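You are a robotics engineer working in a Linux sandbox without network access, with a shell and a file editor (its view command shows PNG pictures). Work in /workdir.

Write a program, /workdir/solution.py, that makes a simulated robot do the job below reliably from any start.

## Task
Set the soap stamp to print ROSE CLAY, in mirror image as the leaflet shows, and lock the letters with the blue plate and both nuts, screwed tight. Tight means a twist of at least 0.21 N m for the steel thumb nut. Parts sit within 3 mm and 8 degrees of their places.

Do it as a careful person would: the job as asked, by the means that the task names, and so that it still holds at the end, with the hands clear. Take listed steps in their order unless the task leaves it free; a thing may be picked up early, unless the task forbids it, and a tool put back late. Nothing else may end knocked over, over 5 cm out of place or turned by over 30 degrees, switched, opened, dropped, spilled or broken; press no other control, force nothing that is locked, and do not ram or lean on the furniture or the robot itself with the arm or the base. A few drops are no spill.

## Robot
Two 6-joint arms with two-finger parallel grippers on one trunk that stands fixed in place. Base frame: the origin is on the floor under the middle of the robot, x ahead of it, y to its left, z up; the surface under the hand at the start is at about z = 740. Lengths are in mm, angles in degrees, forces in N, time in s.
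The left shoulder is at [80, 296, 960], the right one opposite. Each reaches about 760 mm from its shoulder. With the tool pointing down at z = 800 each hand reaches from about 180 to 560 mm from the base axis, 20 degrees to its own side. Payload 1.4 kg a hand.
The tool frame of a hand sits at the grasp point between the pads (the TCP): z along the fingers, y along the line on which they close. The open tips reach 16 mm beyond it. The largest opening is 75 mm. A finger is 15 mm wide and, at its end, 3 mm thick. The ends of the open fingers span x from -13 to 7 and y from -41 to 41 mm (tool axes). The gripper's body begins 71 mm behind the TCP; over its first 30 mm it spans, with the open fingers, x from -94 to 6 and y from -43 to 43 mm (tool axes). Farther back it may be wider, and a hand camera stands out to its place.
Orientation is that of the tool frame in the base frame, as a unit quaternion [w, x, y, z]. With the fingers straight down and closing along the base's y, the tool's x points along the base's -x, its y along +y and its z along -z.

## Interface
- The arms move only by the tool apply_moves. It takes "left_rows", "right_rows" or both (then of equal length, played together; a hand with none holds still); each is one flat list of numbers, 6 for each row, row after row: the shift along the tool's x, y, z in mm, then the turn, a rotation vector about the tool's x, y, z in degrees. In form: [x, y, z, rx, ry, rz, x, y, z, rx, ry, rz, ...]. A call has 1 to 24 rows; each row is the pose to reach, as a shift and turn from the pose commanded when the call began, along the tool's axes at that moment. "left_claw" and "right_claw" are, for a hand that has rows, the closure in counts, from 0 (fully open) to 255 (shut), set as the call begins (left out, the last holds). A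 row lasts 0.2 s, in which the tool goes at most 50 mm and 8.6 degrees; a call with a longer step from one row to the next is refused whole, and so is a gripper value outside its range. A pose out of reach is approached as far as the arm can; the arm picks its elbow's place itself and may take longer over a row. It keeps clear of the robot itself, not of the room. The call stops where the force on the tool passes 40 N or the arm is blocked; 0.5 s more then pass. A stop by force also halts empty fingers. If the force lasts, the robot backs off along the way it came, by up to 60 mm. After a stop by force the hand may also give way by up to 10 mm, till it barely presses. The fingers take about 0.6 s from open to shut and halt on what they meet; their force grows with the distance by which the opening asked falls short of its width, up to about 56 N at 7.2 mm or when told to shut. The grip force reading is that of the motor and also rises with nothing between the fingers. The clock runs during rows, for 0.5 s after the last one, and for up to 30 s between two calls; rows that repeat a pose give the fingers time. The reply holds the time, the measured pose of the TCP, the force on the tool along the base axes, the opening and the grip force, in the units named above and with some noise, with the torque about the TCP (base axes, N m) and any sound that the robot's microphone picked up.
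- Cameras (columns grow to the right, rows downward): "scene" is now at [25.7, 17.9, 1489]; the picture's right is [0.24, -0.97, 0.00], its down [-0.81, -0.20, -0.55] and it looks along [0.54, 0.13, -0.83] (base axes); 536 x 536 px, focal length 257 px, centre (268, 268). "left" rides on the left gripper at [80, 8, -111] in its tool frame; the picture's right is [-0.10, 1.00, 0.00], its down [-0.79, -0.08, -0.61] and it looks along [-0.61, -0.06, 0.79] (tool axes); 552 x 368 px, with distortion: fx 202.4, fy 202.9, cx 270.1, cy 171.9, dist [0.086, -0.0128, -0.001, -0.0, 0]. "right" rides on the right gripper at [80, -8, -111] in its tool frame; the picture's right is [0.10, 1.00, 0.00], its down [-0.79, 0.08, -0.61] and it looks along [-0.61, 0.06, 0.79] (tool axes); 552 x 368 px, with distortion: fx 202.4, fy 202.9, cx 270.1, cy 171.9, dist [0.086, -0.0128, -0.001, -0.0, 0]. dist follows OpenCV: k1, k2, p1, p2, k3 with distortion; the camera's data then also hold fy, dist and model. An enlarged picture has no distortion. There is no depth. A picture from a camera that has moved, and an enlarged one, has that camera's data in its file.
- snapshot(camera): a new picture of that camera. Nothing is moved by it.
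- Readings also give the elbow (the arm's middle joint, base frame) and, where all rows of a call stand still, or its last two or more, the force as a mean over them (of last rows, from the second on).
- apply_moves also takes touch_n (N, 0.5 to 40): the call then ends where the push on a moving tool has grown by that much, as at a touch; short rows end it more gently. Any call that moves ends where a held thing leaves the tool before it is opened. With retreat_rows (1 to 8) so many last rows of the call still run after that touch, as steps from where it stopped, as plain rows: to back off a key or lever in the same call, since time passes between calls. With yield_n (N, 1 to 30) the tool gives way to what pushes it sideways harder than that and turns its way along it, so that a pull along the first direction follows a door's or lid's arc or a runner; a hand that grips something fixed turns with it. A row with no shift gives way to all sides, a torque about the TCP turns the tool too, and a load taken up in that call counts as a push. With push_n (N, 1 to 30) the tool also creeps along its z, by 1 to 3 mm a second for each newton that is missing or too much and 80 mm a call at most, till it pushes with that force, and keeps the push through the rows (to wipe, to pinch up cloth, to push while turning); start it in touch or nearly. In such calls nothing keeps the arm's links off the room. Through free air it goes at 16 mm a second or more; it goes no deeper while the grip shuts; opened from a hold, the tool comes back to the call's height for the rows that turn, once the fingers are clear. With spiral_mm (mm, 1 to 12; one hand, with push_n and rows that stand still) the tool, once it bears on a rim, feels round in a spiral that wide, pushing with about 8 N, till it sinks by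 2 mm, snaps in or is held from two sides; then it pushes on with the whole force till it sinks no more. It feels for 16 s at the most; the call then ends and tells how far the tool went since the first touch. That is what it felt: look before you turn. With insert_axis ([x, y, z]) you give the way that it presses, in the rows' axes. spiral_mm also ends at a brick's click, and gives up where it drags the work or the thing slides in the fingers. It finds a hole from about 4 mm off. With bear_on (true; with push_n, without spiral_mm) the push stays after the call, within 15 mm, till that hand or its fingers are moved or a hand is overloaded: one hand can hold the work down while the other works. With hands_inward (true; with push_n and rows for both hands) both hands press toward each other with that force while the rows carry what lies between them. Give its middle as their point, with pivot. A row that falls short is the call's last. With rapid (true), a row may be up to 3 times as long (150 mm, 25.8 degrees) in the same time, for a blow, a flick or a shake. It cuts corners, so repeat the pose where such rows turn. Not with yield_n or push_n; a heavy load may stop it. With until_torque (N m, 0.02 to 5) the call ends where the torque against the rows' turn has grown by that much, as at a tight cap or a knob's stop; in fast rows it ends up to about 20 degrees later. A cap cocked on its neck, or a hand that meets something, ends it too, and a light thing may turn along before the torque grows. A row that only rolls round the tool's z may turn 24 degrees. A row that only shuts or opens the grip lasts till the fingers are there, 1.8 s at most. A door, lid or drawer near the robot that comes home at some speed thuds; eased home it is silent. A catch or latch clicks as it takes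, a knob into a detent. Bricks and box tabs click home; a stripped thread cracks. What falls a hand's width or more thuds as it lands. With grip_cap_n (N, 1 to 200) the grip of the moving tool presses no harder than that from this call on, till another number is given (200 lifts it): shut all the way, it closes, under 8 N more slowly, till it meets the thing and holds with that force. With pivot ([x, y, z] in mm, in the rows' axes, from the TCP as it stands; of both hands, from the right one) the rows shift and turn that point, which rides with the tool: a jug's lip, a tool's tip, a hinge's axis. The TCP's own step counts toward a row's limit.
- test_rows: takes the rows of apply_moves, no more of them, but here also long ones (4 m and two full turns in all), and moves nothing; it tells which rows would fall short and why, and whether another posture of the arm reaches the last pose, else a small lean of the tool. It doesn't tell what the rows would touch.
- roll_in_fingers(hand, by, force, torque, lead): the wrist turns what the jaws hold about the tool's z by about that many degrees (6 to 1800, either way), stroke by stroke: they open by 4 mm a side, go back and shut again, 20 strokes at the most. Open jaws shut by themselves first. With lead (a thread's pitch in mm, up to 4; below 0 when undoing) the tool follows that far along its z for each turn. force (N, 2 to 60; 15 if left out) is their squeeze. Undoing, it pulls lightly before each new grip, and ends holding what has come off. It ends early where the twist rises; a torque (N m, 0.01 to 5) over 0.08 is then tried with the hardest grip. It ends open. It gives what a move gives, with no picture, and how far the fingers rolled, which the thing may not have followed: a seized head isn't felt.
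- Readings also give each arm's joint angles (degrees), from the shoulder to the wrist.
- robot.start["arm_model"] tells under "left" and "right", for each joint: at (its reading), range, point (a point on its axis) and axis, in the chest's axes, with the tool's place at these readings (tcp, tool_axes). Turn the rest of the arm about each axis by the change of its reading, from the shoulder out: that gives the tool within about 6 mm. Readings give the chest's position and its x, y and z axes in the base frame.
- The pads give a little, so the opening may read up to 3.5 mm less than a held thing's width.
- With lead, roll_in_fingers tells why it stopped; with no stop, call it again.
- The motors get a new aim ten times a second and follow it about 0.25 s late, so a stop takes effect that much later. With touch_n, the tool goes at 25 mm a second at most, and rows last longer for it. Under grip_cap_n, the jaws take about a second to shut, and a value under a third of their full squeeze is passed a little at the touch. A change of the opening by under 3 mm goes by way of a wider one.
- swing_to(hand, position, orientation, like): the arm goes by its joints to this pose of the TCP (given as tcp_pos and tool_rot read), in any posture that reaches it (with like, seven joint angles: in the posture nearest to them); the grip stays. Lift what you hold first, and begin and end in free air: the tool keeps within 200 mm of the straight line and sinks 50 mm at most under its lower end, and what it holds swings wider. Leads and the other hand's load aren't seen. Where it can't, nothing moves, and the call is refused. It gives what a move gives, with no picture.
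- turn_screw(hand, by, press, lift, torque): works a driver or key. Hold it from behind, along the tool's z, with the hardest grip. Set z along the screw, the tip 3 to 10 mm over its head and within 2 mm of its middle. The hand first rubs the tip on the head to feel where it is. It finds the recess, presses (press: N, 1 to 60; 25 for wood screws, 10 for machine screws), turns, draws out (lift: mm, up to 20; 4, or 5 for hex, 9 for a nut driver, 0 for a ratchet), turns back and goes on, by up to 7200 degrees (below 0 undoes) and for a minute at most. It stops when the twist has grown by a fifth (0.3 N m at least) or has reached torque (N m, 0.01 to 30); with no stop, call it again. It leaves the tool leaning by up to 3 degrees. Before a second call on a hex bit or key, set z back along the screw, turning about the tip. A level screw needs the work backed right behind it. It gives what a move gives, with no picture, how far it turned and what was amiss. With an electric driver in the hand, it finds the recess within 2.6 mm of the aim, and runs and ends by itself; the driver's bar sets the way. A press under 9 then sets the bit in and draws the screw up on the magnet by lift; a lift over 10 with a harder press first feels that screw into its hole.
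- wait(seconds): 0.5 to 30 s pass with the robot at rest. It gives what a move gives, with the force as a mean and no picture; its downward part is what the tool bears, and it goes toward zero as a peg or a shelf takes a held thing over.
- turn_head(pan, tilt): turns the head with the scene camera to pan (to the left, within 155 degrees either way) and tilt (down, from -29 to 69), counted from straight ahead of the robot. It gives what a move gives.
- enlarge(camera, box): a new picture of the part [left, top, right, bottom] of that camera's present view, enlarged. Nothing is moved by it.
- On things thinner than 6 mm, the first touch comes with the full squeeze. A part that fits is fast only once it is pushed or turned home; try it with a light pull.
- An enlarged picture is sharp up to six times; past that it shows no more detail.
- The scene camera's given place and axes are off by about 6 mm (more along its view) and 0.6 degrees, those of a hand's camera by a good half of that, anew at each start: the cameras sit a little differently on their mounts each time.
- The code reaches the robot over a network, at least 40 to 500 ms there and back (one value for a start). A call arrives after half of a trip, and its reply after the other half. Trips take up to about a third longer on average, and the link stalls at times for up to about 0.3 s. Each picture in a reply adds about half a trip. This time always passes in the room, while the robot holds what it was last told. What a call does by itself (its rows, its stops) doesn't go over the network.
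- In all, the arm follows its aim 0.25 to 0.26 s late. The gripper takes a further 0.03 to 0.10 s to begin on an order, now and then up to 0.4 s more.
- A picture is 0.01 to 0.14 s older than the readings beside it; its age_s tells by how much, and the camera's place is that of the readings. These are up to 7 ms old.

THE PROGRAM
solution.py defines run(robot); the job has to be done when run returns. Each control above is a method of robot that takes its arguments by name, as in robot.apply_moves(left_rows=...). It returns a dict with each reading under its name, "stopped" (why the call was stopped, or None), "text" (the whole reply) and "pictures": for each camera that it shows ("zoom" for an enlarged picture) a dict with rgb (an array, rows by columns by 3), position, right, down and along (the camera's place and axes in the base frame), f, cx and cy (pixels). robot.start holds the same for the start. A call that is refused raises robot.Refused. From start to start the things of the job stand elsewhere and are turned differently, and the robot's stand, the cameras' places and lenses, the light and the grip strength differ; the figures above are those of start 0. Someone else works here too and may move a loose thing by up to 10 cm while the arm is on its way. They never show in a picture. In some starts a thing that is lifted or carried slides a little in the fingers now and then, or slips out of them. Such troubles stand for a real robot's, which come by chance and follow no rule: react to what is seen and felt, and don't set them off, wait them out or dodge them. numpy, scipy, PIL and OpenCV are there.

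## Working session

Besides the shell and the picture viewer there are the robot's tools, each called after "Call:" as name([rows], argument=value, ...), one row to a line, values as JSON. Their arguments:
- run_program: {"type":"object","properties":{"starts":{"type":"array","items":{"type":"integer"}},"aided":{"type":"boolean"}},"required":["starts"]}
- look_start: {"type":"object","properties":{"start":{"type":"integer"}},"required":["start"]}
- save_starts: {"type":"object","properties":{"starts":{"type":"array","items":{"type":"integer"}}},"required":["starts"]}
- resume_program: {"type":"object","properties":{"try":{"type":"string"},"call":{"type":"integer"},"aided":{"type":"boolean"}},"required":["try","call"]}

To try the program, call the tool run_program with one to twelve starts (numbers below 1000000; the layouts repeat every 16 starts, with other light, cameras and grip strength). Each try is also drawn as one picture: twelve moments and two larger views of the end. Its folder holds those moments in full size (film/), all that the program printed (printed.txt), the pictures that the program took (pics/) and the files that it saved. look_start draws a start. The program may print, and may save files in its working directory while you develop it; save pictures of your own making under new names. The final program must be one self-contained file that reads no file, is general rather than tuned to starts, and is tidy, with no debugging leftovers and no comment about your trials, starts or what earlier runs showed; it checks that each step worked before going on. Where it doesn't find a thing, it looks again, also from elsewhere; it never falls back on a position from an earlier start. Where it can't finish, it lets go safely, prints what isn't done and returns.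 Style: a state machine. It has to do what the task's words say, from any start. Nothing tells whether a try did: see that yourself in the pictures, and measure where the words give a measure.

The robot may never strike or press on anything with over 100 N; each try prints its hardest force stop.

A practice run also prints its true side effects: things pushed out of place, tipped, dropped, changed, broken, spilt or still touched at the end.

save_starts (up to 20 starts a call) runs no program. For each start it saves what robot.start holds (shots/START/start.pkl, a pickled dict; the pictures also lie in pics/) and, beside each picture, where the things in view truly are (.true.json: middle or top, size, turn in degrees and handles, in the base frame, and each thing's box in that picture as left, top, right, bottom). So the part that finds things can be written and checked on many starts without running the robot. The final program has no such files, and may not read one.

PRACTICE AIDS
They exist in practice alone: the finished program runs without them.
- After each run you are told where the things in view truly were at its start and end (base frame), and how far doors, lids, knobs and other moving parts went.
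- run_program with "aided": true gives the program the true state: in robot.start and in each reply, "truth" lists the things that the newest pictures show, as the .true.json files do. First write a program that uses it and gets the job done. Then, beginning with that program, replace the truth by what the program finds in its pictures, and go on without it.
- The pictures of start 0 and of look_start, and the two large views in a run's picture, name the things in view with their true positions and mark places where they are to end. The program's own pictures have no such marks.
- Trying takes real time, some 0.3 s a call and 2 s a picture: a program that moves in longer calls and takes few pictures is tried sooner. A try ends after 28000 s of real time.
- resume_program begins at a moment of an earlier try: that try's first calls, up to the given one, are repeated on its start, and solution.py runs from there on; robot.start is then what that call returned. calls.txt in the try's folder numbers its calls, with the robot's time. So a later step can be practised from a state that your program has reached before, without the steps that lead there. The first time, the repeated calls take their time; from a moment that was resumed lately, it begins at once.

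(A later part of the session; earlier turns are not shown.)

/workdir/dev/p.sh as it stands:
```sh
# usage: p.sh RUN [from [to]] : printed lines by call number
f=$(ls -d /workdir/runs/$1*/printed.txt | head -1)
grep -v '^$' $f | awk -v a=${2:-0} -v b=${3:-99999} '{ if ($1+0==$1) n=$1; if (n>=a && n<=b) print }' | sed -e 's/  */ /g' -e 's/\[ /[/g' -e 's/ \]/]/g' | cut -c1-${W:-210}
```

```bash
cd /workdir; cat > dev/sum.sh <<'E'
# usage: sum.sh RUN : moves and troubles
sh /workdir/dev/p.sh $1 $2 $3 | awk '/MOVE/{printf "%s:%s/%s/t%.0f%s ", $1,$3=="nut"?"nut"$4:$3, substr($3=="nut"?$5:$4,1,1), $3=="nut"?$8:$7, ($0 ~ /None/)?"":">T"; next} /SUNK/{gsub(/[][]/,""); printf "(%.0f,%.0f,%.0f) ",$3,$4,$5; next} /STATE drag/{printf "%s:DRAG ",$1; next} /STATE survey/{printf "%s:SURVEY ",$1; next} /STATE tighten/{printf "%s:TIGHTEN ",$1; next} /^[A-Za-z]/{print "\n   !! " substr($0,1,110); next}'; echo
E
sh dev/sum.sh 018_start7 | cut -c1-900 | head -50; sh dev/sum.sh 018_start10 | cut -c1-900 | head -50
```

```text
2:SURVEY 16:R/l/t30 (-8,-7,12) (-4,-5,13) (-5,-4,12) 
   !! set_letter: R does not go into its pocket
46:SURVEY 57:R/l/t28 (-4,-6,12) (-5,-6,12) (-5,-4,12) 
   !! set_letter: R does not go into its pocket
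79:SURVEY 90:R/l/t28 (-4,-3,13) (-3,-1,12) (-8,-8,12) 
   !! set_letter: R does not go into its pocket
112:SURVEY 123:R/l/t28 (-5,-5,12) (-4,-4,12) (-5,-5,12) 
   !! set_letter: R does not go into its pocket
145:SURVEY 156:R/l/t28 (-8,-7,12) (-5,-4,13) (-5,-5,13) 
   !! set_letter: R does not go into its pocket
178:SURVEY 189:R/l/t28 (-8,-7,12) (-4,-5,12) (-5,-4,13) 
   !! set_letter: R does not go into its pocket
211:SURVEY 222:R/l/t28 (-5,-5,12) (-8,-6,12) (-7,-6,12) 
   !! set_letter: R does not go into its pocket
244:SURVEY 255:R/l/t28 (-4,-2,13) (-4,-3,13) (-5,-5,13) 
   !! set_letter: R does not go into its pocket
277:SURVEY 288:R/l/t28 (-7,-8,13) (-8,-8,13) (-5,-4,13) 
   !! set_letter: R does not go into its pocket
310:SURVEY 321:R/l/t28 (0,0,1) 
   !! set_letter: R is not seen in its pocket
330:SURVEY 341:O/r/t20 (-1,1,1) 355:S/r/t48>T 364:S/l/t20 (0,-2,12) (1,0,1) 385:E/l/t20 (-1,0,-1) 397:C/l/t10 (-0,1,-1) 410:L/r/t30>T 420:L/l/t20 (-3,0,3) 434:A/l/t20 (-1,1,-1) 447:Y/l/t30>T 456:Y/r/t20 (1,-1,-1) 471:SURVEY 482:plate/r/t10 
   !! set_plate: holder is not where it was
494:SURVEY 505:plate/r/t10 
   !! set_plate: holder is not where it was
510:SURVEY 521:plate/r/t10>T 526:plate/l/t0 
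   !! set_plate: holder is not where it was
537:SURVEY 548:plate/l/t1 
   !! set_plate: holder is not where it was
553:SURVEY 564:plate/l/t1 
   !! set_plate: holder is not where it was
570:SURVEY 581:plate/l/t1 
   !! set_plate: holder is not where it was
586:SURVEY 597:plate/l/t1 
   !! set_plate: holder is not where it was
602:SURVEY 613:plate/l/t1>T 618:plate/l/t10 
   !! set_plate: holder is not where it was
629:SURVEY 640:plate/l/t11 
   !! set_plate: holder is not where it was
645:SURVEY 656:plate/l/t12 
   !! set_plate: holder is not where it was
662:SURVEY 673:plate/l/t11 
   !! set_plate: holder is not where it was
678:SURVEY 689:plate/l/t12>T 695:plate/l/t0 
   !! set_plate: holder is not where it was
705:SURVEY 716:plate/l/t1 
   !! set_plate: holder is not where it was
721:SURVEY 732:plate/l/t1 
   !! set_plate: holder is not where it was

   !! not done: plate, nut 1, nut 2
2:SURVEY 16:DRAG 18:DRAG 32:SURVEY 43:R/l/t20 (-6,-1,10) (-7,-3,10) (-9,-0,10) 
   !! set_letter: R does not go into its pocket
70:SURVEY 81:R/l/t18 (-8,-3,10) (-7,-2,10) (-7,-1,10) 
   !! set_letter: R does not go into its pocket
103:SURVEY 114:R/l/t18 (-9,-2,10) (-7,-2,10) (-8,-2,10) 
   !! set_letter: R does not go into its pocket
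136:SURVEY 147:R/l/t18 (-7,-1,10) (-10,-3,10) (-8,-2,9) 
   !! set_letter: R does not go into its pocket
169:SURVEY 180:R/l/t18 (-7,-2,10) (-10,-1,10) (-9,-1,9) 
   !! set_letter: R does not go into its pocket
202:SURVEY 213:R/l/t19 (-6,-2,10) (-8,-2,10) (-10,-2,10) 
   !! set_letter: R does not go into its pocket
235:SURVEY 246:R/l/t18 (-8,-2,9) (2,-1,-2) 261:O/l/t20 263:O/l/t30 265:O/l/t20 267:O/l/t30 (7,3,11) (1,4,10) (1,3,10) 
   !! set_letter: O does not go into its pocket
295:SURVEY 306:O/l/t27 (0,4,10) (1,3,11) (-0,3,11) 
   !! set_letter: O does not go into its pocket
328:SURVEY 339:O/l/t27 (0,2,11) (0,2,10) (-0,3,10) 
   !! set_letter: O does not go into its pocket
361:SURVEY 372:O/l/t26 (1,3,10) (0,2,10) (1,3,11) 
   !! set_letter: O does not go into its pocket
394:SURVEY 405:O/l/t26 (0,4,10) (0,4,11) (0,3,11) 
   !! set_letter: O does not go into its pocket
427:SURVEY 438:O/l/t25 (-0,3,11) (1,2,11) 
   !! set_letter: stopped in row 13 (left hand): the force on the tool passed its limit at 40 N (the readings are fr
459:SURVEY 470:O/l/t25 (-0,3,10) (-1,1,-0) 485:S/l/t56>T 496:S/l/t20 (1,2,10) (-1,1,-0) 517:E/l/t10 (-1,-1,-2) 531:C/l/t20 (0,-1,-2) 545:L/l/t20 (-1,-0,-1) 557:A/l/t20 559:A/l/t20 (-1,-0,-1) 573:Y/l/t20 (-2,-0,-1) 587:SURVEY 598:plate/r/t48>T 602:plate/r/t48>T 613:plate/l/t0 
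   !! pick: plate is not where it was
619:SURVEY 630:plate/l/t0 
   !! set_plate: holder is not where it was
640:SURVEY 651:plate/l/t0 (2,0,15) (3,0,15) 
   !! set_plate: stopped in row 5 (left hand): the held thing left the tool; the commanded pose is now the measured 
670:SURVEY 
   !! not seen: R, O, S, E, C, L, A, Y
681:SURVEY 
   !! not seen: R, O, S, E, C, L, A, Y
693:SURVEY 
   !! right joints allow a turn about the tool's z of: [160.0, -80.0]

   !! chest position: [-0.2, 0.0, 960.0]

   !! chest axes: [[1.0, 0.0, 0.0], [0.0, 1.0, 0.0], [0.0, 0.0, 1.0]

   !! not seen: R, O, S, E, C, L, A, Y
705:SURVEY 
   !! not seen: R, O, S, E, C, L, A, Y

   !! not done: R, O, S, E, C, L, A, Y, plate, nut 1, nut 2
```

```bash
cd /workdir; ls; wc -l src/*.py; cat src/a_geom.py src/c_parts.py
```

```text
dev
pics
runs
shots
solution.py
src
start0
   76 src/a_geom.py
  224 src/b_vision.py
   98 src/c_parts.py
  297 src/d_arm.py
  162 src/e_find.py
  363 src/f_plan.py
   79 src/g_stock.py
  446 src/h_job.py
 1745 total
import collections
import copy
import functools
import itertools

import cv2
import numpy as np
from scipy.linalg import block_diag
from scipy.optimize import linear_sum_assignment
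from scipy.spatial.transform import Rotation


# ---------------------------------------------------------------- poses

X, Y, Z = np.eye(3)


def pose(place=(0, 0, 0), axes=None):
    T = np.eye(4)
    T[:3, 3] = place
    if axes is not None:
        T[:3, :3] = axes
    return T


def shift(x=0.0, y=0.0, z=0.0):
    return pose((x, y, z))


def turn(axis, degrees=1.0):
    return pose(axes=cv2.Rodrigues(np.radians(degrees) * np.asarray(axis, float))[0])


def inv(T):
    return pose(-T[:3, :3].T @ T[:3, 3], T[:3, :3].T)


def carry(T, points):
    return np.asarray(points, float) @ T[:3, :3].T + T[:3, 3]


def twist(T):
    """Shift (mm) and rotation vector (degrees) of a pose."""
    return np.r_[T[:3, 3], Rotation.from_matrix(T[:3, :3]).as_rotvec(degrees=True)]


def untwist(six):
    return pose(six[:3], turn(six[3:])[:3, :3])


def flat(x, y, z, yaw):
    return shift(x, y, z) @ turn(Z, yaw)


def yaw_of(T):
    return np.degrees(np.arctan2(T[1, 0] - T[0, 1], T[0, 0] + T[1, 1]))


def tilt_of(T):
    return np.degrees(np.arccos(np.clip(T[2, 2], -1, 1)))


def wrap(angle, period=360.0):
    return (angle + period / 2) % period - period / 2


def norm(v):
    return np.linalg.norm(v, axis=-1)


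def unit(v):
    return v / (norm(v)[..., None] + 1e-9)


def corners(low, high):
    return np.array(list(itertools.product(*zip(low, high))), float)


# ---------------------------------------------------------------- the parts
# Each part's frame has its origin in the middle of its underside. The holder's red strip lies at its -y.

TABLE = 740.0
HOLDER_TOP, POCKET_DEPTH, STUD_X, STUD_TOP = 23.0, 12.0, 72.0, 37.0
FOOT_TOP, BLOCK_TOP, LETTER_TOP, PLATE_TOP, NUT_TOP, REST_TOP = 12.0, 29.3, 31.0, 6.0, 18.0, 16.0
POCKETS = {letter: np.array([28.5 - 19.0 * i, y]) for word, y in (('ROSE', 17.0), ('CLAY', -17.0))
           for i, letter in enumerate(word)}
FINGER = ((15.5, -6, 2.7), (-11, -25, 7.5), (-46, -55, 22), (-71, -94, 24))  # z, least x and thickness


def holder_shape():
    s, z = Shape(), HOLDER_TOP
    for centre in POCKETS.values():
        for out, along, reach, half in ((X, Y, 7.3, 9.3), (Y, X, 9.3, 7.3)):
            for side in (out, -out):
                for flare, drop, view in ((0.0, 0.7, dict(seen=-side)), (0.45, 0.0, dict(unseen=-side))):
                    middle = np.r_[centre, z - drop] + (reach + flare) * side
                    s.line(middle - half * along, middle + half * along, -side, DARK, pitch=4, tag=10+(drop>0), **view)
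    for a in (1, -1):
        s.line((a * 92, -38, z), (a * 92, 38, z), -a * X, ANY, pitch=4, tag=1)
        s.line((a * 92, -38, z), (a * 33, -38, z), Y, ANY, pitch=5, tag=2)
        s.line((a * 30, -32, z + 2), (a * 30, -38, z + 2), -a * X, RED, unseen=a * X, tag=30)
    s.line((-92, 38, z), (92, 38, z), -Y, ANY, pitch=5, tag=3)
    s.line((-30, -32, z + 2), (30, -32, z + 2), -Y, RED, unseen=Y, tag=31)
    s.line((-30, -32, z), (30, -32, z), Z, RED, seen=Y, tag=33)
    s.line((-30, -38, z + 2), (30, -38, z + 2), Y, RED, unseen=-Y, tag=32)
    return s.done()


def block_shape():
    s, fine = Shape(), dict(pitch=1.5, trim=1.0)
    s.frame((0, 0, BLOCK_TOP), 6.52, 6.52, 1, DARK, tag=1, **fine)
    for a in (1, -1):
        for out, along, reach, half in ((a * X, Y, 6.85, 8.85), (a * Y, X, 8.85, 6.85)):
            ends = [reach * out + b * half * along + 0.2 * Z for b in (1, -1)]
            s.line(*ends, Z, BRASS, seen=out, unseen=-Z, tag=2, **fine)
            s.line(*ends, -out, BRASS, seen=-Z, unseen=out, tag=3, **fine)
            ends = [6.85 * (out + b * along) + (BLOCK_TOP - 0.2) * Z for b in (1, -1)]
            s.line(*ends, -Z, BRASS, seen=out, unseen=Z, tag=4, **fine)
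        for b in (1, -1):
            for wide, low, high in ((8.85, 0, FOOT_TOP), (6.85, FOOT_TOP + 5, BLOCK_TOP)):
                ends = (a * 6.85, b * wide, low), (a * 6.85, b * wide, high)
                s.line(*ends, -b * Y, BRASS, seen=a * X, unseen=b * Y, tag=5+(low>0), **fine)
                s.line(*ends, -a * X, BRASS, seen=b * Y, unseen=a * X, tag=7+(low>0), **fine)
    return s.done()


def plate_shape(s=None, base=0.0):
    s, z = s or Shape(), base + PLATE_TOP
    for a in (1, -1):
        for height, view, into_x, into_y in ((z, 'unseen', -a * X, -a * Y), (base + 0.4, 'seen', Z, Z)):
            s.line((a * 88, -29, height), (a * 88, 29, height), into_x, BLUE, pitch=4, tag=1+10*(height<1), **{view: a * X})
            s.line((-88, a * 29, height), (88, a * 29, height), into_y, BLUE, pitch=4, tag=2+10*(height<1), **{view: a * Y})
        s.frame((0, a * 17, z), 37, 7.45, -1, BLUE, pitch=4, tag=3)
        s.ring((a * STUD_X, 0, z), 4.65, -1, BLUE, 12, tag=4)
    return s.done()


def covered_shape():
    """The holder with the plate on it."""
    s, z = Shape(), HOLDER_TOP
    for a in (1, -1):
        s.line((a * 92, -38, z), (a * 92, 38, z), -a * X, ANY, seen=(a * .87, 0, .5), pitch=4, tag=21)
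        s.line((a * 92, -38, z), (a * 33, -38, z), Y, ANY, seen=(0, -.6, .8), pitch=4, tag=22)
    s.line((-92, 38, z), (92, 38, z), -Y, ANY, seen=(0, .6, .8), pitch=4, tag=23)
    s.line((-30, -38, z + 2), (30, -38, z + 2), Y, RED, unseen=-Y, tag=32)
    return plate_shape(s, z)


def nut_shape():
    s = Shape()
    s.ring((0, 0, NUT_TOP), 13.7, 1, ANY, 40, tag=1)
    s.ring((0, 0, NUT_TOP), 4.41, -1, ANY, 20, tag=2)
    return s.done()


def finger_shape(opening):
    """The fingers as the hand's camera sees them, in the tool's frame."""
    s, h = Shape(), opening / 2
    for a in (1, -1):
        s.line((6.8, a * (h + 3.27), 11.6), (6.8, a * (h + 7.01), -9.4), -a * Y, DARK, seen=X, pitch=2, trim=0)
        s.line((6.8, a * (h + 8.83), -15.4), (6.8, a * (h + 15.47), -31.4), -a * Y, DARK, seen=X, pitch=2, trim=0)
        s.line((-8.7, a * h, 11.6), (-24.2, a * h, -10.4), a * Y, DARK, seen=-a * Y, pitch=3, trim=0)
        s.line((6.8, a * (h + .6), 14.6), (6.8, a * (h + 2), 14.6), -Z, DARK, seen=X, pitch=.7, trim=0, weight=4)
    return s.done()


def finger_hulls(opening):
    """Convex pieces of the two fingers, in the tool's frame."""
    cuts = [[(x, y, z) for x in (back, 7) for y in (opening / 2, opening / 2 + thick)] for z, back, thick in FINGER]
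    return [np.array(a + b) * (1, side, 1) for a, b in zip(cuts, cuts[1:]) for side in (1, -1)]


SHAPES = {'holder': holder_shape(), 'block': block_shape(), 'plate': plate_shape(), 'nut': nut_shape(),
          'covered': covered_shape()}
```

```bash
cd /workdir; cat src/h_job.py
```

```text
# ---------------------------------------------------------------- the job

TRAVEL_HEIGHT, LOOK_HEIGHT = 852.0, 790.0
PARKING = ((250, 480, 960), (150, 560, 960), (330, 560, 1020))
TIGHT_TORQUE, NUT_GRIP, NUT_OPENING, MOST_TROUBLES = 0.3, 30, 42, 24


class Job:
    """The state machine. Each state is a method that checks its own outcome and returns the next state;
    a Trouble leads to recover, and from there to a new survey of the table."""

    def __init__(self, robot):
        self.link = Link(robot)
        self.arms = [Arm(self.link, name) for name in ('left', 'right')]
        self.parts, self.tight, self.setbacks = {}, set(), []
        self.arm = self.part = self.move = self.way = self.drag_plan = self.hold = None
        self.troubles = self.vain_surveys = 0
        self.surveyed = False
        self.attempts = collections.Counter()

    def run(self):
        state = self.survey
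        while state:
            say('STATE', state.__name__, self.part and self.part.name)  # DEV
            try:
                state = state()
            except (Trouble, self.link.robot.Refused) as trouble:
                print(f'{state.__name__}: {trouble}')
                self.troubles += 1
                state = None if state == self.give_up else self.recover if self.troubles < MOST_TROUBLES else self.give_up

    # ------------------------------------------------------------ what is known

    @property
    def H(self):
        return self.parts['holder'].T

    def undone(self):
        """The names of the parts that are not yet in their places, in the order of the job."""
        def done(part):
            return part is not None and part.seat is not None and (part.kind != 'nut' or part.seat[0, 3] in self.tight)
        return [name for name in (*WORDS, 'plate', *NUTS) if not done(self.parts.get(name))]

    def planner(self, holder=None, keep_free=()):
        return Planner(self.arms, self.part, list(self.parts.values()), self.H if holder is None else holder,
                       self.setbacks, keep_free)

    def seat(self, seat):
        self.part.seat, self.part.T, self.hold = seat, self.H @ seat, None

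    # ------------------------------------------------------------ looking

    def locate(self, part, reach, shape=None, points=None):
        """A picture from the hand and the part's fit in it, looked for within this reach of its known place."""
        arm, shape = self.arm, SHAPES[shape or part.kind]
        sight = part.place - (arm.tool @ arm.mount)[:3, 3]
        view = arm.look(part.corners if points is None else carry(part.T, points), 3 + reach * arm.lens[0] / norm(sight))
        if self.hold is not None:
            cover_up(view, Part('held', self.part.kind, arm.tool @ self.hold))
        pixels = reach * view.f / norm(sight)
        guesses = [shift(*(unit(sight) * reach * deep)) @ part.T @ turn(Z, reach * turned * (part.kind != 'nut'))
                   for deep in (0, -.5, .5) for turned in (0, -.2, .2)]
        found = search_edges(view, shape, guesses, pixels, max(1.5, pixels / 25))
        if not found:
            return view, Fit(part.T, 0.0, 0, np.zeros((6, 6)))
        for other in self.parts.values():
            on_it = part.kind == 'holder' and other.seat is not None
            before_it = norm(other.place - view.camera[:3, 3]) < norm(sight) and other.corners[:, 2].max() > part.place[2] + 3
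            if other is not part and other.kind != 'plate' * on_it and (on_it or before_it) \
                    and not (other is self.part and self.hold is not None):
                cover_up(view, Part('other', other.kind, found[0][1] @ inv(part.T) @ other.T))
        spread = [reach] * 3 + [4, 4, .01 if part.kind == 'nut' else 4]
        return view, fit_edges([view], shape, found[0][1], spread, prior=part.T)

    def sight(self, part, reaches=(15, 40), shape=None, points=None):
        """Look at a part from where the hand is, and put right its pose and the arm's errors."""
        arm = self.arm
        for reach in reaches:
            view, fit = self.locate(part, reach, shape, points)
            say('sight', part.name, reach, fit.support, fit.count, twist(inv(part.T) @ fit.T))  # DEV
            steep = unit(view.camera[:3, 3] - carry(fit.T, 30 * Z)) @ fit.T[:3, 2] > 0.55
            readable = part.kind == 'block' and part.upright and steep
            if fit.support > 0.5 and fit.count > 20 and (not readable or shows_letter(view, fit.T, part.name)):
                break
        else:
            raise Trouble(f'{part.name} is not where it was')
        if tilt_of(part.T) < 0.01:
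            moved = norm(fit.T[:2, 3] - part.T[:2, 3]) - 8 if arm.errors.seen else 0.0
            across, height = max(moved, 2.0 if part.kind == 'holder' else 3.0), 5.0 if part.kind == 'plate' else 0.5
            arm.learn(fit, part.T, [across, across, height, .3, .3, 99 if part.kind == 'nut' else across / 2])
            start, view.camera = arm.tool @ arm.mount @ inv(view.camera) @ fit.T, arm.tool @ arm.mount
            fit = fit_edges([view], SHAPES[shape or part.kind], start, [2, 2, height / 2, .1, .1, .01 if part.kind == 'nut' else 2],
                            prior=levelled(start, part.place[2]), reaches=(4, 2.5, 2))
            fit.T = levelled(fit.T, fit.T[2, 3] if part.kind == 'plate' else part.place[2])
            say('   refit', fit.support, twist(inv(part.T) @ fit.T), 'errors', arm.errors.at(arm.reading), true_note(self, part, fit.T))  # DEV
        part.T = fit.T
        for other in self.parts.values():
            if other.seat is not None:
                other.T = self.H @ other.seat
        return view

    def sight_holder(self, reaches=(8, 30)):
        covered = 'plate' in self.parts and self.parts['plate'].seat is not None
        return self.sight(self.parts['holder'], reaches, 'covered' if covered else 'holder',
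                          None if covered else corners((-70, -38, HOLDER_TOP), (70, 38, HOLDER_TOP)))

    def holding(self):
        return abs(self.arm.opening - GRIPS[self.part.kind].width) < (5.5 if self.part.kind == 'block' else 3)

    def check_hold(self):
        """Make sure that the part is still in the jaws, and see how it sits there now."""
        arm, shape = self.arm, SHAPES[self.part.kind]
        if not self.holding():
            raise Trouble(f'{self.part.name} is not in the jaws')
        T, across = arm.tool @ self.hold, np.abs(self.hold[1, :3])
        view = arm.look(Part('held', self.part.kind, T).corners, 12)
        pad, axis = carry(arm.tool, PAD * Z), arm.tool[:3, 1]
        guesses = [about(pad, turn(axis, a)) @ T for a in (0, -6, 6, -14, 14)]
        found = search_edges(view, shape, guesses, 9 * view.f / norm(pad - view.camera[:3, 3]), 2.0)
        spread = np.r_[4 - 3.3 * across, 1 + 7 * across] * np.r_[np.ones(5), .01 if self.part.kind == 'nut' else 1]
        fits = [fit_edges([view], shape, start, spread, prior=T) for start in [T] + [f[1] for f in found[:2]]]
        fit = max(fits, key=lambda fit: fit.support + 0.03 * (fit is fits[0]))
        say('held', self.part.name, fit.support, fit.count, twist(inv(T) @ fit.T), 'open', arm.opening)  # DEV
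        if fit.support > 0.35:
            self.hold = inv(arm.tool) @ fit.T

    # ------------------------------------------------------------ the arms

    def park(self, arm, station=0):
        if arm.parked_at != station:
            x, y, z = PARKING[station]
            empty = arm is not self.arm or self.hold is None
            arm.travel(shift(x, y * arm.side, z) @ downward(0), TRAVEL_HEIGHT + 30, rest=1, opening=75 if empty else None)
            arm.parked_at = station
            if empty and not arm.fingers_found:
                arm.find_fingers()

    def use(self, arm):
        """Clear the way for this arm; the first time, let it take its bearings from a large part."""
        for other in self.arms:
            if other is not arm and other.parked_at is None:
                self.park(other)
        self.arm, self.surveyed = arm, False
        if not arm.errors.seen:
            marks = [part for part in self.parts.values()
                     if part.kind == 'holder' or (part.kind == 'plate' and part.seat is None)]
            mark = min(marks, key=lambda part: distance(arm.side, part.place) - 60 * (part.kind == 'holder'))
            out = (mark.place - (60, 300 * arm.side, 0)) * (1, 1, 0)
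            above = mark.place - unit(out) * max(15.0, norm(out) - 520)
            arm.travel(shift(*above[:2], 865) @ downward(np.degrees(np.arctan2(out[1], out[0])), 20), TRAVEL_HEIGHT + 20)
            self.sight_holder((45,)) if mark.kind == 'holder' else self.sight(mark, (45,))

    def release(self, opening, height):
        self.arm.slacken()
        self.arm.rise(height, opening)
        self.hold = None

    # ------------------------------------------------------------ states

    def survey(self):
        for arm in self.arms:
            self.park(arm, self.vain_surveys % len(PARKING))
        view, held = overview(self.link), None if self.hold is None else self.part.name
        for arm in self.arms:
            view.hide(carry(arm.tool, corners((-105, -45, -170), (100, 45, 45))))
        found = take_stock(view, self.parts, held)
        say('SURVEY', stock_note(self, found))  # DEV
        if held:
            found[held] = self.part
        missing = [name for name in ('holder', *WORDS, 'plate', *NUTS) if name not in found]
        self.vain_surveys = self.vain_surveys + 1 if missing else 0
        if 'holder' in found:
            self.parts, self.surveyed = found, True
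        if missing:
            print('not seen:', ', '.join(missing))
        if not missing or (self.vain_surveys > len(PARKING) and 'holder' in found and self.undone()[0] in found):
            return self.decide
        return self.survey if self.vain_surveys <= len(PARKING) else self.give_up

    def decide(self):
        """Choose the next step, and the arm and the grasp for it."""
        undone = self.undone()
        if not undone:
            return None if self.surveyed else self.survey
        if self.hold is not None:
            return self.choose_move([Move(0.0, self.arm, Grasp(0.0, None, self.hold, self.move.grasp.opening), None)])
        if undone[0] not in self.parts or (undone[0] == 'plate' and not self.attempts['plate'] and not self.surveyed):
            return self.survey
        if overreach(self.H, WORK_REACH) > 0:
            return self.choose_drag([self.parts[name] for name in undone if name in self.parts])
        self.part = self.parts[undone[0]]
        if self.part.kind == 'block' and 'plate' not in undone:
            raise Trouble('the plate is on, but a letter is not in its pocket')
        if self.part.seat is not None:
            return self.tighten
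        return self.choose_move(self.planner().picks())

    def choose_drag(self, movable):
        drag = self.drag_plan = plan_drag(self.arms, self.parts['holder'], list(self.parts.values()), movable)
        if drag is None:
            raise Trouble('the holder is out of reach and cannot be drawn nearer')
        if not drag.blockers:
            return self.drag
        self.part = drag.blockers[0]
        planner = self.planner(drag.poses[-1], [carry(T, SOLIDS['holder'][0]) for T in drag.poses])
        return self.start_move(planner.by_the_table(planner.picks()))

    def choose_move(self, picks):
        planner = self.planner()
        its_turn = self.part.name == self.undone()[0] and overreach(self.H, WORK_REACH) <= 0
        return self.start_move(planner.best(picks) if its_turn else planner.by_the_table(picks))

    def start_move(self, move):
        self.attempts[self.part.name] += 1
        if move.arm is None or self.attempts[self.part.name] > 20:
            raise Trouble(f'no way found to move {self.part.name}')
        say('MOVE', self.part.name, move.arm.name, move.cost, 'tilt', tilt_in(move.grasp.hold), None if move.spot is None else twist(move.spot))  # DEV
        self.move = move
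        return self.pick if self.hold is None else self.deliver

    def pick(self):
        part, (_, arm, grasp, _), before = self.part, self.move, self.part.T
        self.use(arm)
        if part.T is not before:
            return self.decide
        hover = shift(z=max(LOOK_HEIGHT, part.corners[:, 2].max() + 15) - lowest(grasp.tool)) @ grasp.tool
        arm.travel(arm.raised(grasp.tool, min(hover[2, 3], grasp.tool[2, 3] + 48)), TRAVEL_HEIGHT, opening=grasp.opening)
        self.sight(part)
        tool = part.T @ inv(before) @ grasp.tool
        if norm(twist(inv(before) @ part.T)) > 8 or norm(tool[:2, 3] - arm.tool[:2, 3]) > 14:
            return self.decide
        if arm.descend(tool) > 5:
            raise Trouble(f'the hand does not get down to {part.name}')
        hold = inv(untwist(twist(inv(tool) @ arm.tool) * (1, 0, 1, 0, 1, 0))) @ grasp.hold
        arm.rise(TRAVEL_HEIGHT, 0, grip_cap_n=200)
        self.hold = hold
        if not self.holding():
            raise Trouble(f'the jaws have missed {part.name}')
        return self.deliver

    def deliver(self):
        """Go on with the part in the jaws, to the table or to the holder."""
        if self.move.spot is not None:
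            return self.set_down
        self.way = self.planner().way(self.arm, self.hold)
        if self.way.cost == np.inf:
            return self.decide
        return {'block': self.set_letter, 'plate': self.set_plate, 'nut': self.start_nut}[self.part.kind]

    def set_down(self):
        arm, part, spot = self.arm, self.part, self.move.spot
        self.use(arm)
        arm.travel(arm.raised(standing(self.hold, spot), standing(self.hold, spot)[2, 3] + 40), TRAVEL_HEIGHT)
        self.check_hold()
        tool = standing(self.hold, spot)
        if tool is None:
            return self.decide
        if arm.descend(shift(z=max(-1.0, TABLE - 1 - lowest(tool))) @ tool, tolerance=3) > 6:
            raise Trouble(f'{part.name} does not get down to the table')
        part.T = levelled(arm.tool @ inv(tool) @ spot, TABLE)
        self.release(self.move.grasp.opening, arm.aim[2, 3] + 45)
        self.sight(part)
        return self.decide

    def hover(self, height):
        """Bring the part above its place, as the holder is now seen, and tell how it has to go from there."""
        arm = self.arm
        self.use(arm)
        arm.travel(shift(z=height) @ self.H @ self.way.poses[0] @ inv(self.hold), TRAVEL_HEIGHT + 10)
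        self.check_hold()
        self.sight_holder((12, 40))
        first = self.H @ self.way.poses[0] @ inv(self.hold)
        if norm(first[:2, 3] - arm.tool[:2, 3]) > 12:
            arm.move(shift(z=height) @ first)
            self.sight_holder()
        arm.descend(self.H @ self.way.poses[0] @ inv(self.hold), tolerance=99)
        self.sight_holder()
        lag = shift(*arm.lag * (.5, .5, 0))
        return [lag @ arm.reading_for(self.H @ P @ inv(self.hold)) for P in self.way.poses]

    def off_seat(self):
        """The held part's pose from its seat."""
        return inv(self.H @ self.way.seat) @ self.arm.tool @ self.hold

    def set_letter(self):
        arm, part = self.arm, self.part
        for _ in range(3):
            arm.play(self.hover(24)[1:])
            say('SUNK', twist(self.off_seat()))  # DEV
            if self.off_seat()[2, 3] < 4 and self.holding():
                break
            arm.rise(arm.aim[2, 3] + 50)
        else:
            raise Trouble(f'{part.name} does not go into its pocket')
        self.release(22, arm.aim[2, 3] + 55)
        self.seat(self.way.seat)
        if not shows_letter(self.sight_holder(), part.T, part.name, slack=2):
            raise Trouble(f'{part.name} is not seen in its pocket')
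        return self.decide

    def set_plate(self):
        arm, part = self.arm, self.part
        for _ in range(3):
            arm.play(self.hover(20)[1:])
            say('SUNK', twist(self.off_seat()))  # DEV
            if self.off_seat()[2, 3] < 4 and self.holding():
                break
            arm.rise(arm.aim[2, 3] + 55)
        else:
            raise Trouble('the plate does not go down over the letters')
        self.release(72, arm.aim[2, 3] + 60)
        self.seat(self.way.seat)
        self.sight_holder()
        return self.decide

    def start_nut(self):
        arm = self.arm
        for _ in range(3):
            arm.play(self.hover(14)[1:])
            low = arm.reading[2, 3]
            arm.play([shift(z=low + 9 - arm.aim[2, 3]) @ arm.aim] * 3)
            say('PULL', arm.reading[2, 3] - low, twist(self.off_seat()))  # DEV
            if arm.reading[2, 3] - low < 3.5 and self.off_seat()[2, 3] < 11.5:
                break
            arm.rise(arm.aim[2, 3] + 30)
        else:
            raise Trouble('the nut does not catch on its stud')
        arm.play([shift(z=low - arm.aim[2, 3]) @ arm.aim])
        self.release(NUT_OPENING, arm.aim[2, 3] + 35)
        self.seat(self.way.seat)
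        return self.tighten

    def tighten(self):
        """Turn the nut down stroke by stroke until it takes the torque."""
        part, options = self.part, []
        for arm, tilt in itertools.product(self.arms, (0, 10, 20, 30)):
            hold = inv(shift(z=14) @ downward(0, tilt) @ shift(z=-PAD))
            start, sweep = stroke(arm, part.place, hold)
            options.append((sweep - abs(tilt - 8) - 30 * (arm is not self.arm), arm, hold, start, sweep))
        _, arm, hold, start, sweep = max(options, key=lambda option: option[0])
        if sweep < 60:
            raise Trouble('the nut is out of reach')
        self.use(arm)

        def at(angle, up=0.0):
            return flat(*carry(self.H, part.seat[:3, 3] + up * Z), start - angle) @ inv(hold)

        arm.travel(at(0, 35), TRAVEL_HEIGHT, opening=NUT_OPENING)
        self.sight_holder((12, 40))
        if arm.descend(at(0), tolerance=3) > 6:
            raise Trouble('the hand does not get down round the nut')
        angles = np.linspace(0, sweep, int(np.ceil(sweep / 20)) + 1)
        for count in range(int(3000 / sweep)):
            aims = [arm.reading_for(at(a)) for a in angles]
            reply = arm.play([aims[0]] * 4 + aims[1:], 0, rapid=True, grip_cap_n=NUT_GRIP, until_torque=TIGHT_TORQUE)
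            say('STROKE', count, arm.read('wrist_torque'), twist(inv(self.H @ part.seat) @ arm.tool @ hold))  # DEV
            if abs(arm.opening - GRIPS['nut'].width) > 3:
                raise Trouble('the jaws have lost the nut')
            if reply['stopped'] and self.takes_torque():
                self.release(NUT_OPENING, arm.aim[2, 3] + 45)
                return self.check_nut
            turned = (start - yaw_of(arm.aim @ hold) + 30) % 360 - 30
            back = [aim for aim, a in zip(aims, angles) if a < turned - 2][::-1] or aims[:1]
            arm.play([arm.aim] * 2 + back + aims[:1], NUT_OPENING, rapid=True)
        raise Trouble('the nut does not get tight')

    def takes_torque(self):
        """Twist a little further with the hardest grip, and tell whether the nut stands against it."""
        arm, axis = self.arm, self.part.place
        for _ in range(2):
            aim = about(axis, turn(Z, -4.5)) @ arm.reading
            arm.play([arm.aim] * 2 + [aim] * 3, 0, grip_cap_n=200)
            say('TWIST', arm.read('wrist_torque'))  # DEV
            if arm.read('wrist_torque')[2] > 0.4:
                return True
        return False

    def check_nut(self):
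        """A tight nut has to be down on the plate."""
        view = self.sight_holder()
        view.free[:] = 1
        T = seated_nut(view, self.H, self.part.seat)
        if T is None or T[2, 3] > self.part.place[2] + 3.5:
            raise Trouble('the nut is not seen down on the plate')
        self.tight.add(self.part.seat[0, 3])
        return self.decide

    def drag(self):
        """Draw the holder nearer by one of its studs."""
        holder, (_, arm, tools, _, _) = self.parts['holder'], self.drag_plan
        before = holder.T
        self.use(arm)
        if holder.T is not before:
            return self.decide
        self.attempts['holder'] += 1
        if self.attempts['holder'] > 10:
            raise Trouble('the holder does not come nearer')
        arm.travel(arm.raised(tools[0], tools[0][2, 3] + 32), TRAVEL_HEIGHT, opening=30)
        self.sight_holder((15, 40))
        if norm(twist(inv(before) @ holder.T)) > 8:
            return self.decide
        tools = [holder.T @ inv(before) @ tool for tool in tools]
        if arm.descend(tools[0]) > 5:
            raise Trouble('the hand does not get down to the stud')
        arm.play([arm.aim] * 3, 0, grip_cap_n=200)
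        goals, pull = [arm.reading_for(tool) for tool in tools], 10 * unit(tools[-1][:3, 3] - tools[0][:3, 3])
        for stage in [goals[i:i + 4] for i in range(0, len(goals), 4)] + [goals[-1:]] * 2:
            if not 3 < arm.opening < 11:
                raise Trouble('the jaws have lost the stud')
            arm.play([pressing(arm.side, goal, pull - 2 * Z) for goal in stage + stage[-1:]])
            short = (stage[-1][:3, 3] - arm.reading[:3, 3]) * (1, 1, 0)
            say('DRAG', pull, short, twist(arm.reading @ inv(stage[-1]))[3:], arm.reading[2, 3] - stage[-1][2, 3])  # DEV
            if stage[-1] is goals[-1] and norm(short) < 8:
                break
            pull = pull + 0.16 * short
            pull *= min(1.0, 22 / norm(pull))
        arm.play([arm.reading] * 2)
        self.release(30, TRAVEL_HEIGHT)
        return self.survey

    def recover(self):
        """Get the hand clear, keeping only what it still holds well, and look at the table anew."""
        arm = self.arm
        if arm is not None and arm.parked_at is None:
            self.setbacks.append((arm, arm.tool))
            if self.hold is not None and not self.holding():
                self.hold = None
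            arm.slacken()
            arm.rise(TRAVEL_HEIGHT, min(75, arm.opening + 10) if self.hold is None else None)
        return self.survey

    def give_up(self):
        """Put down what is held, get the hands clear and tell what is left to do."""
        print('not done:', ', '.join(self.undone()))
        if self.hold is not None:
            self.move = self.planner().by_the_table([Move(0.0, self.arm, Grasp(0.0, None, self.hold, 50), None)])
            if self.move.arm:
                self.set_down()
        for arm in self.arms:
            self.park(arm)


def run(robot):
    Job(robot).run()
```

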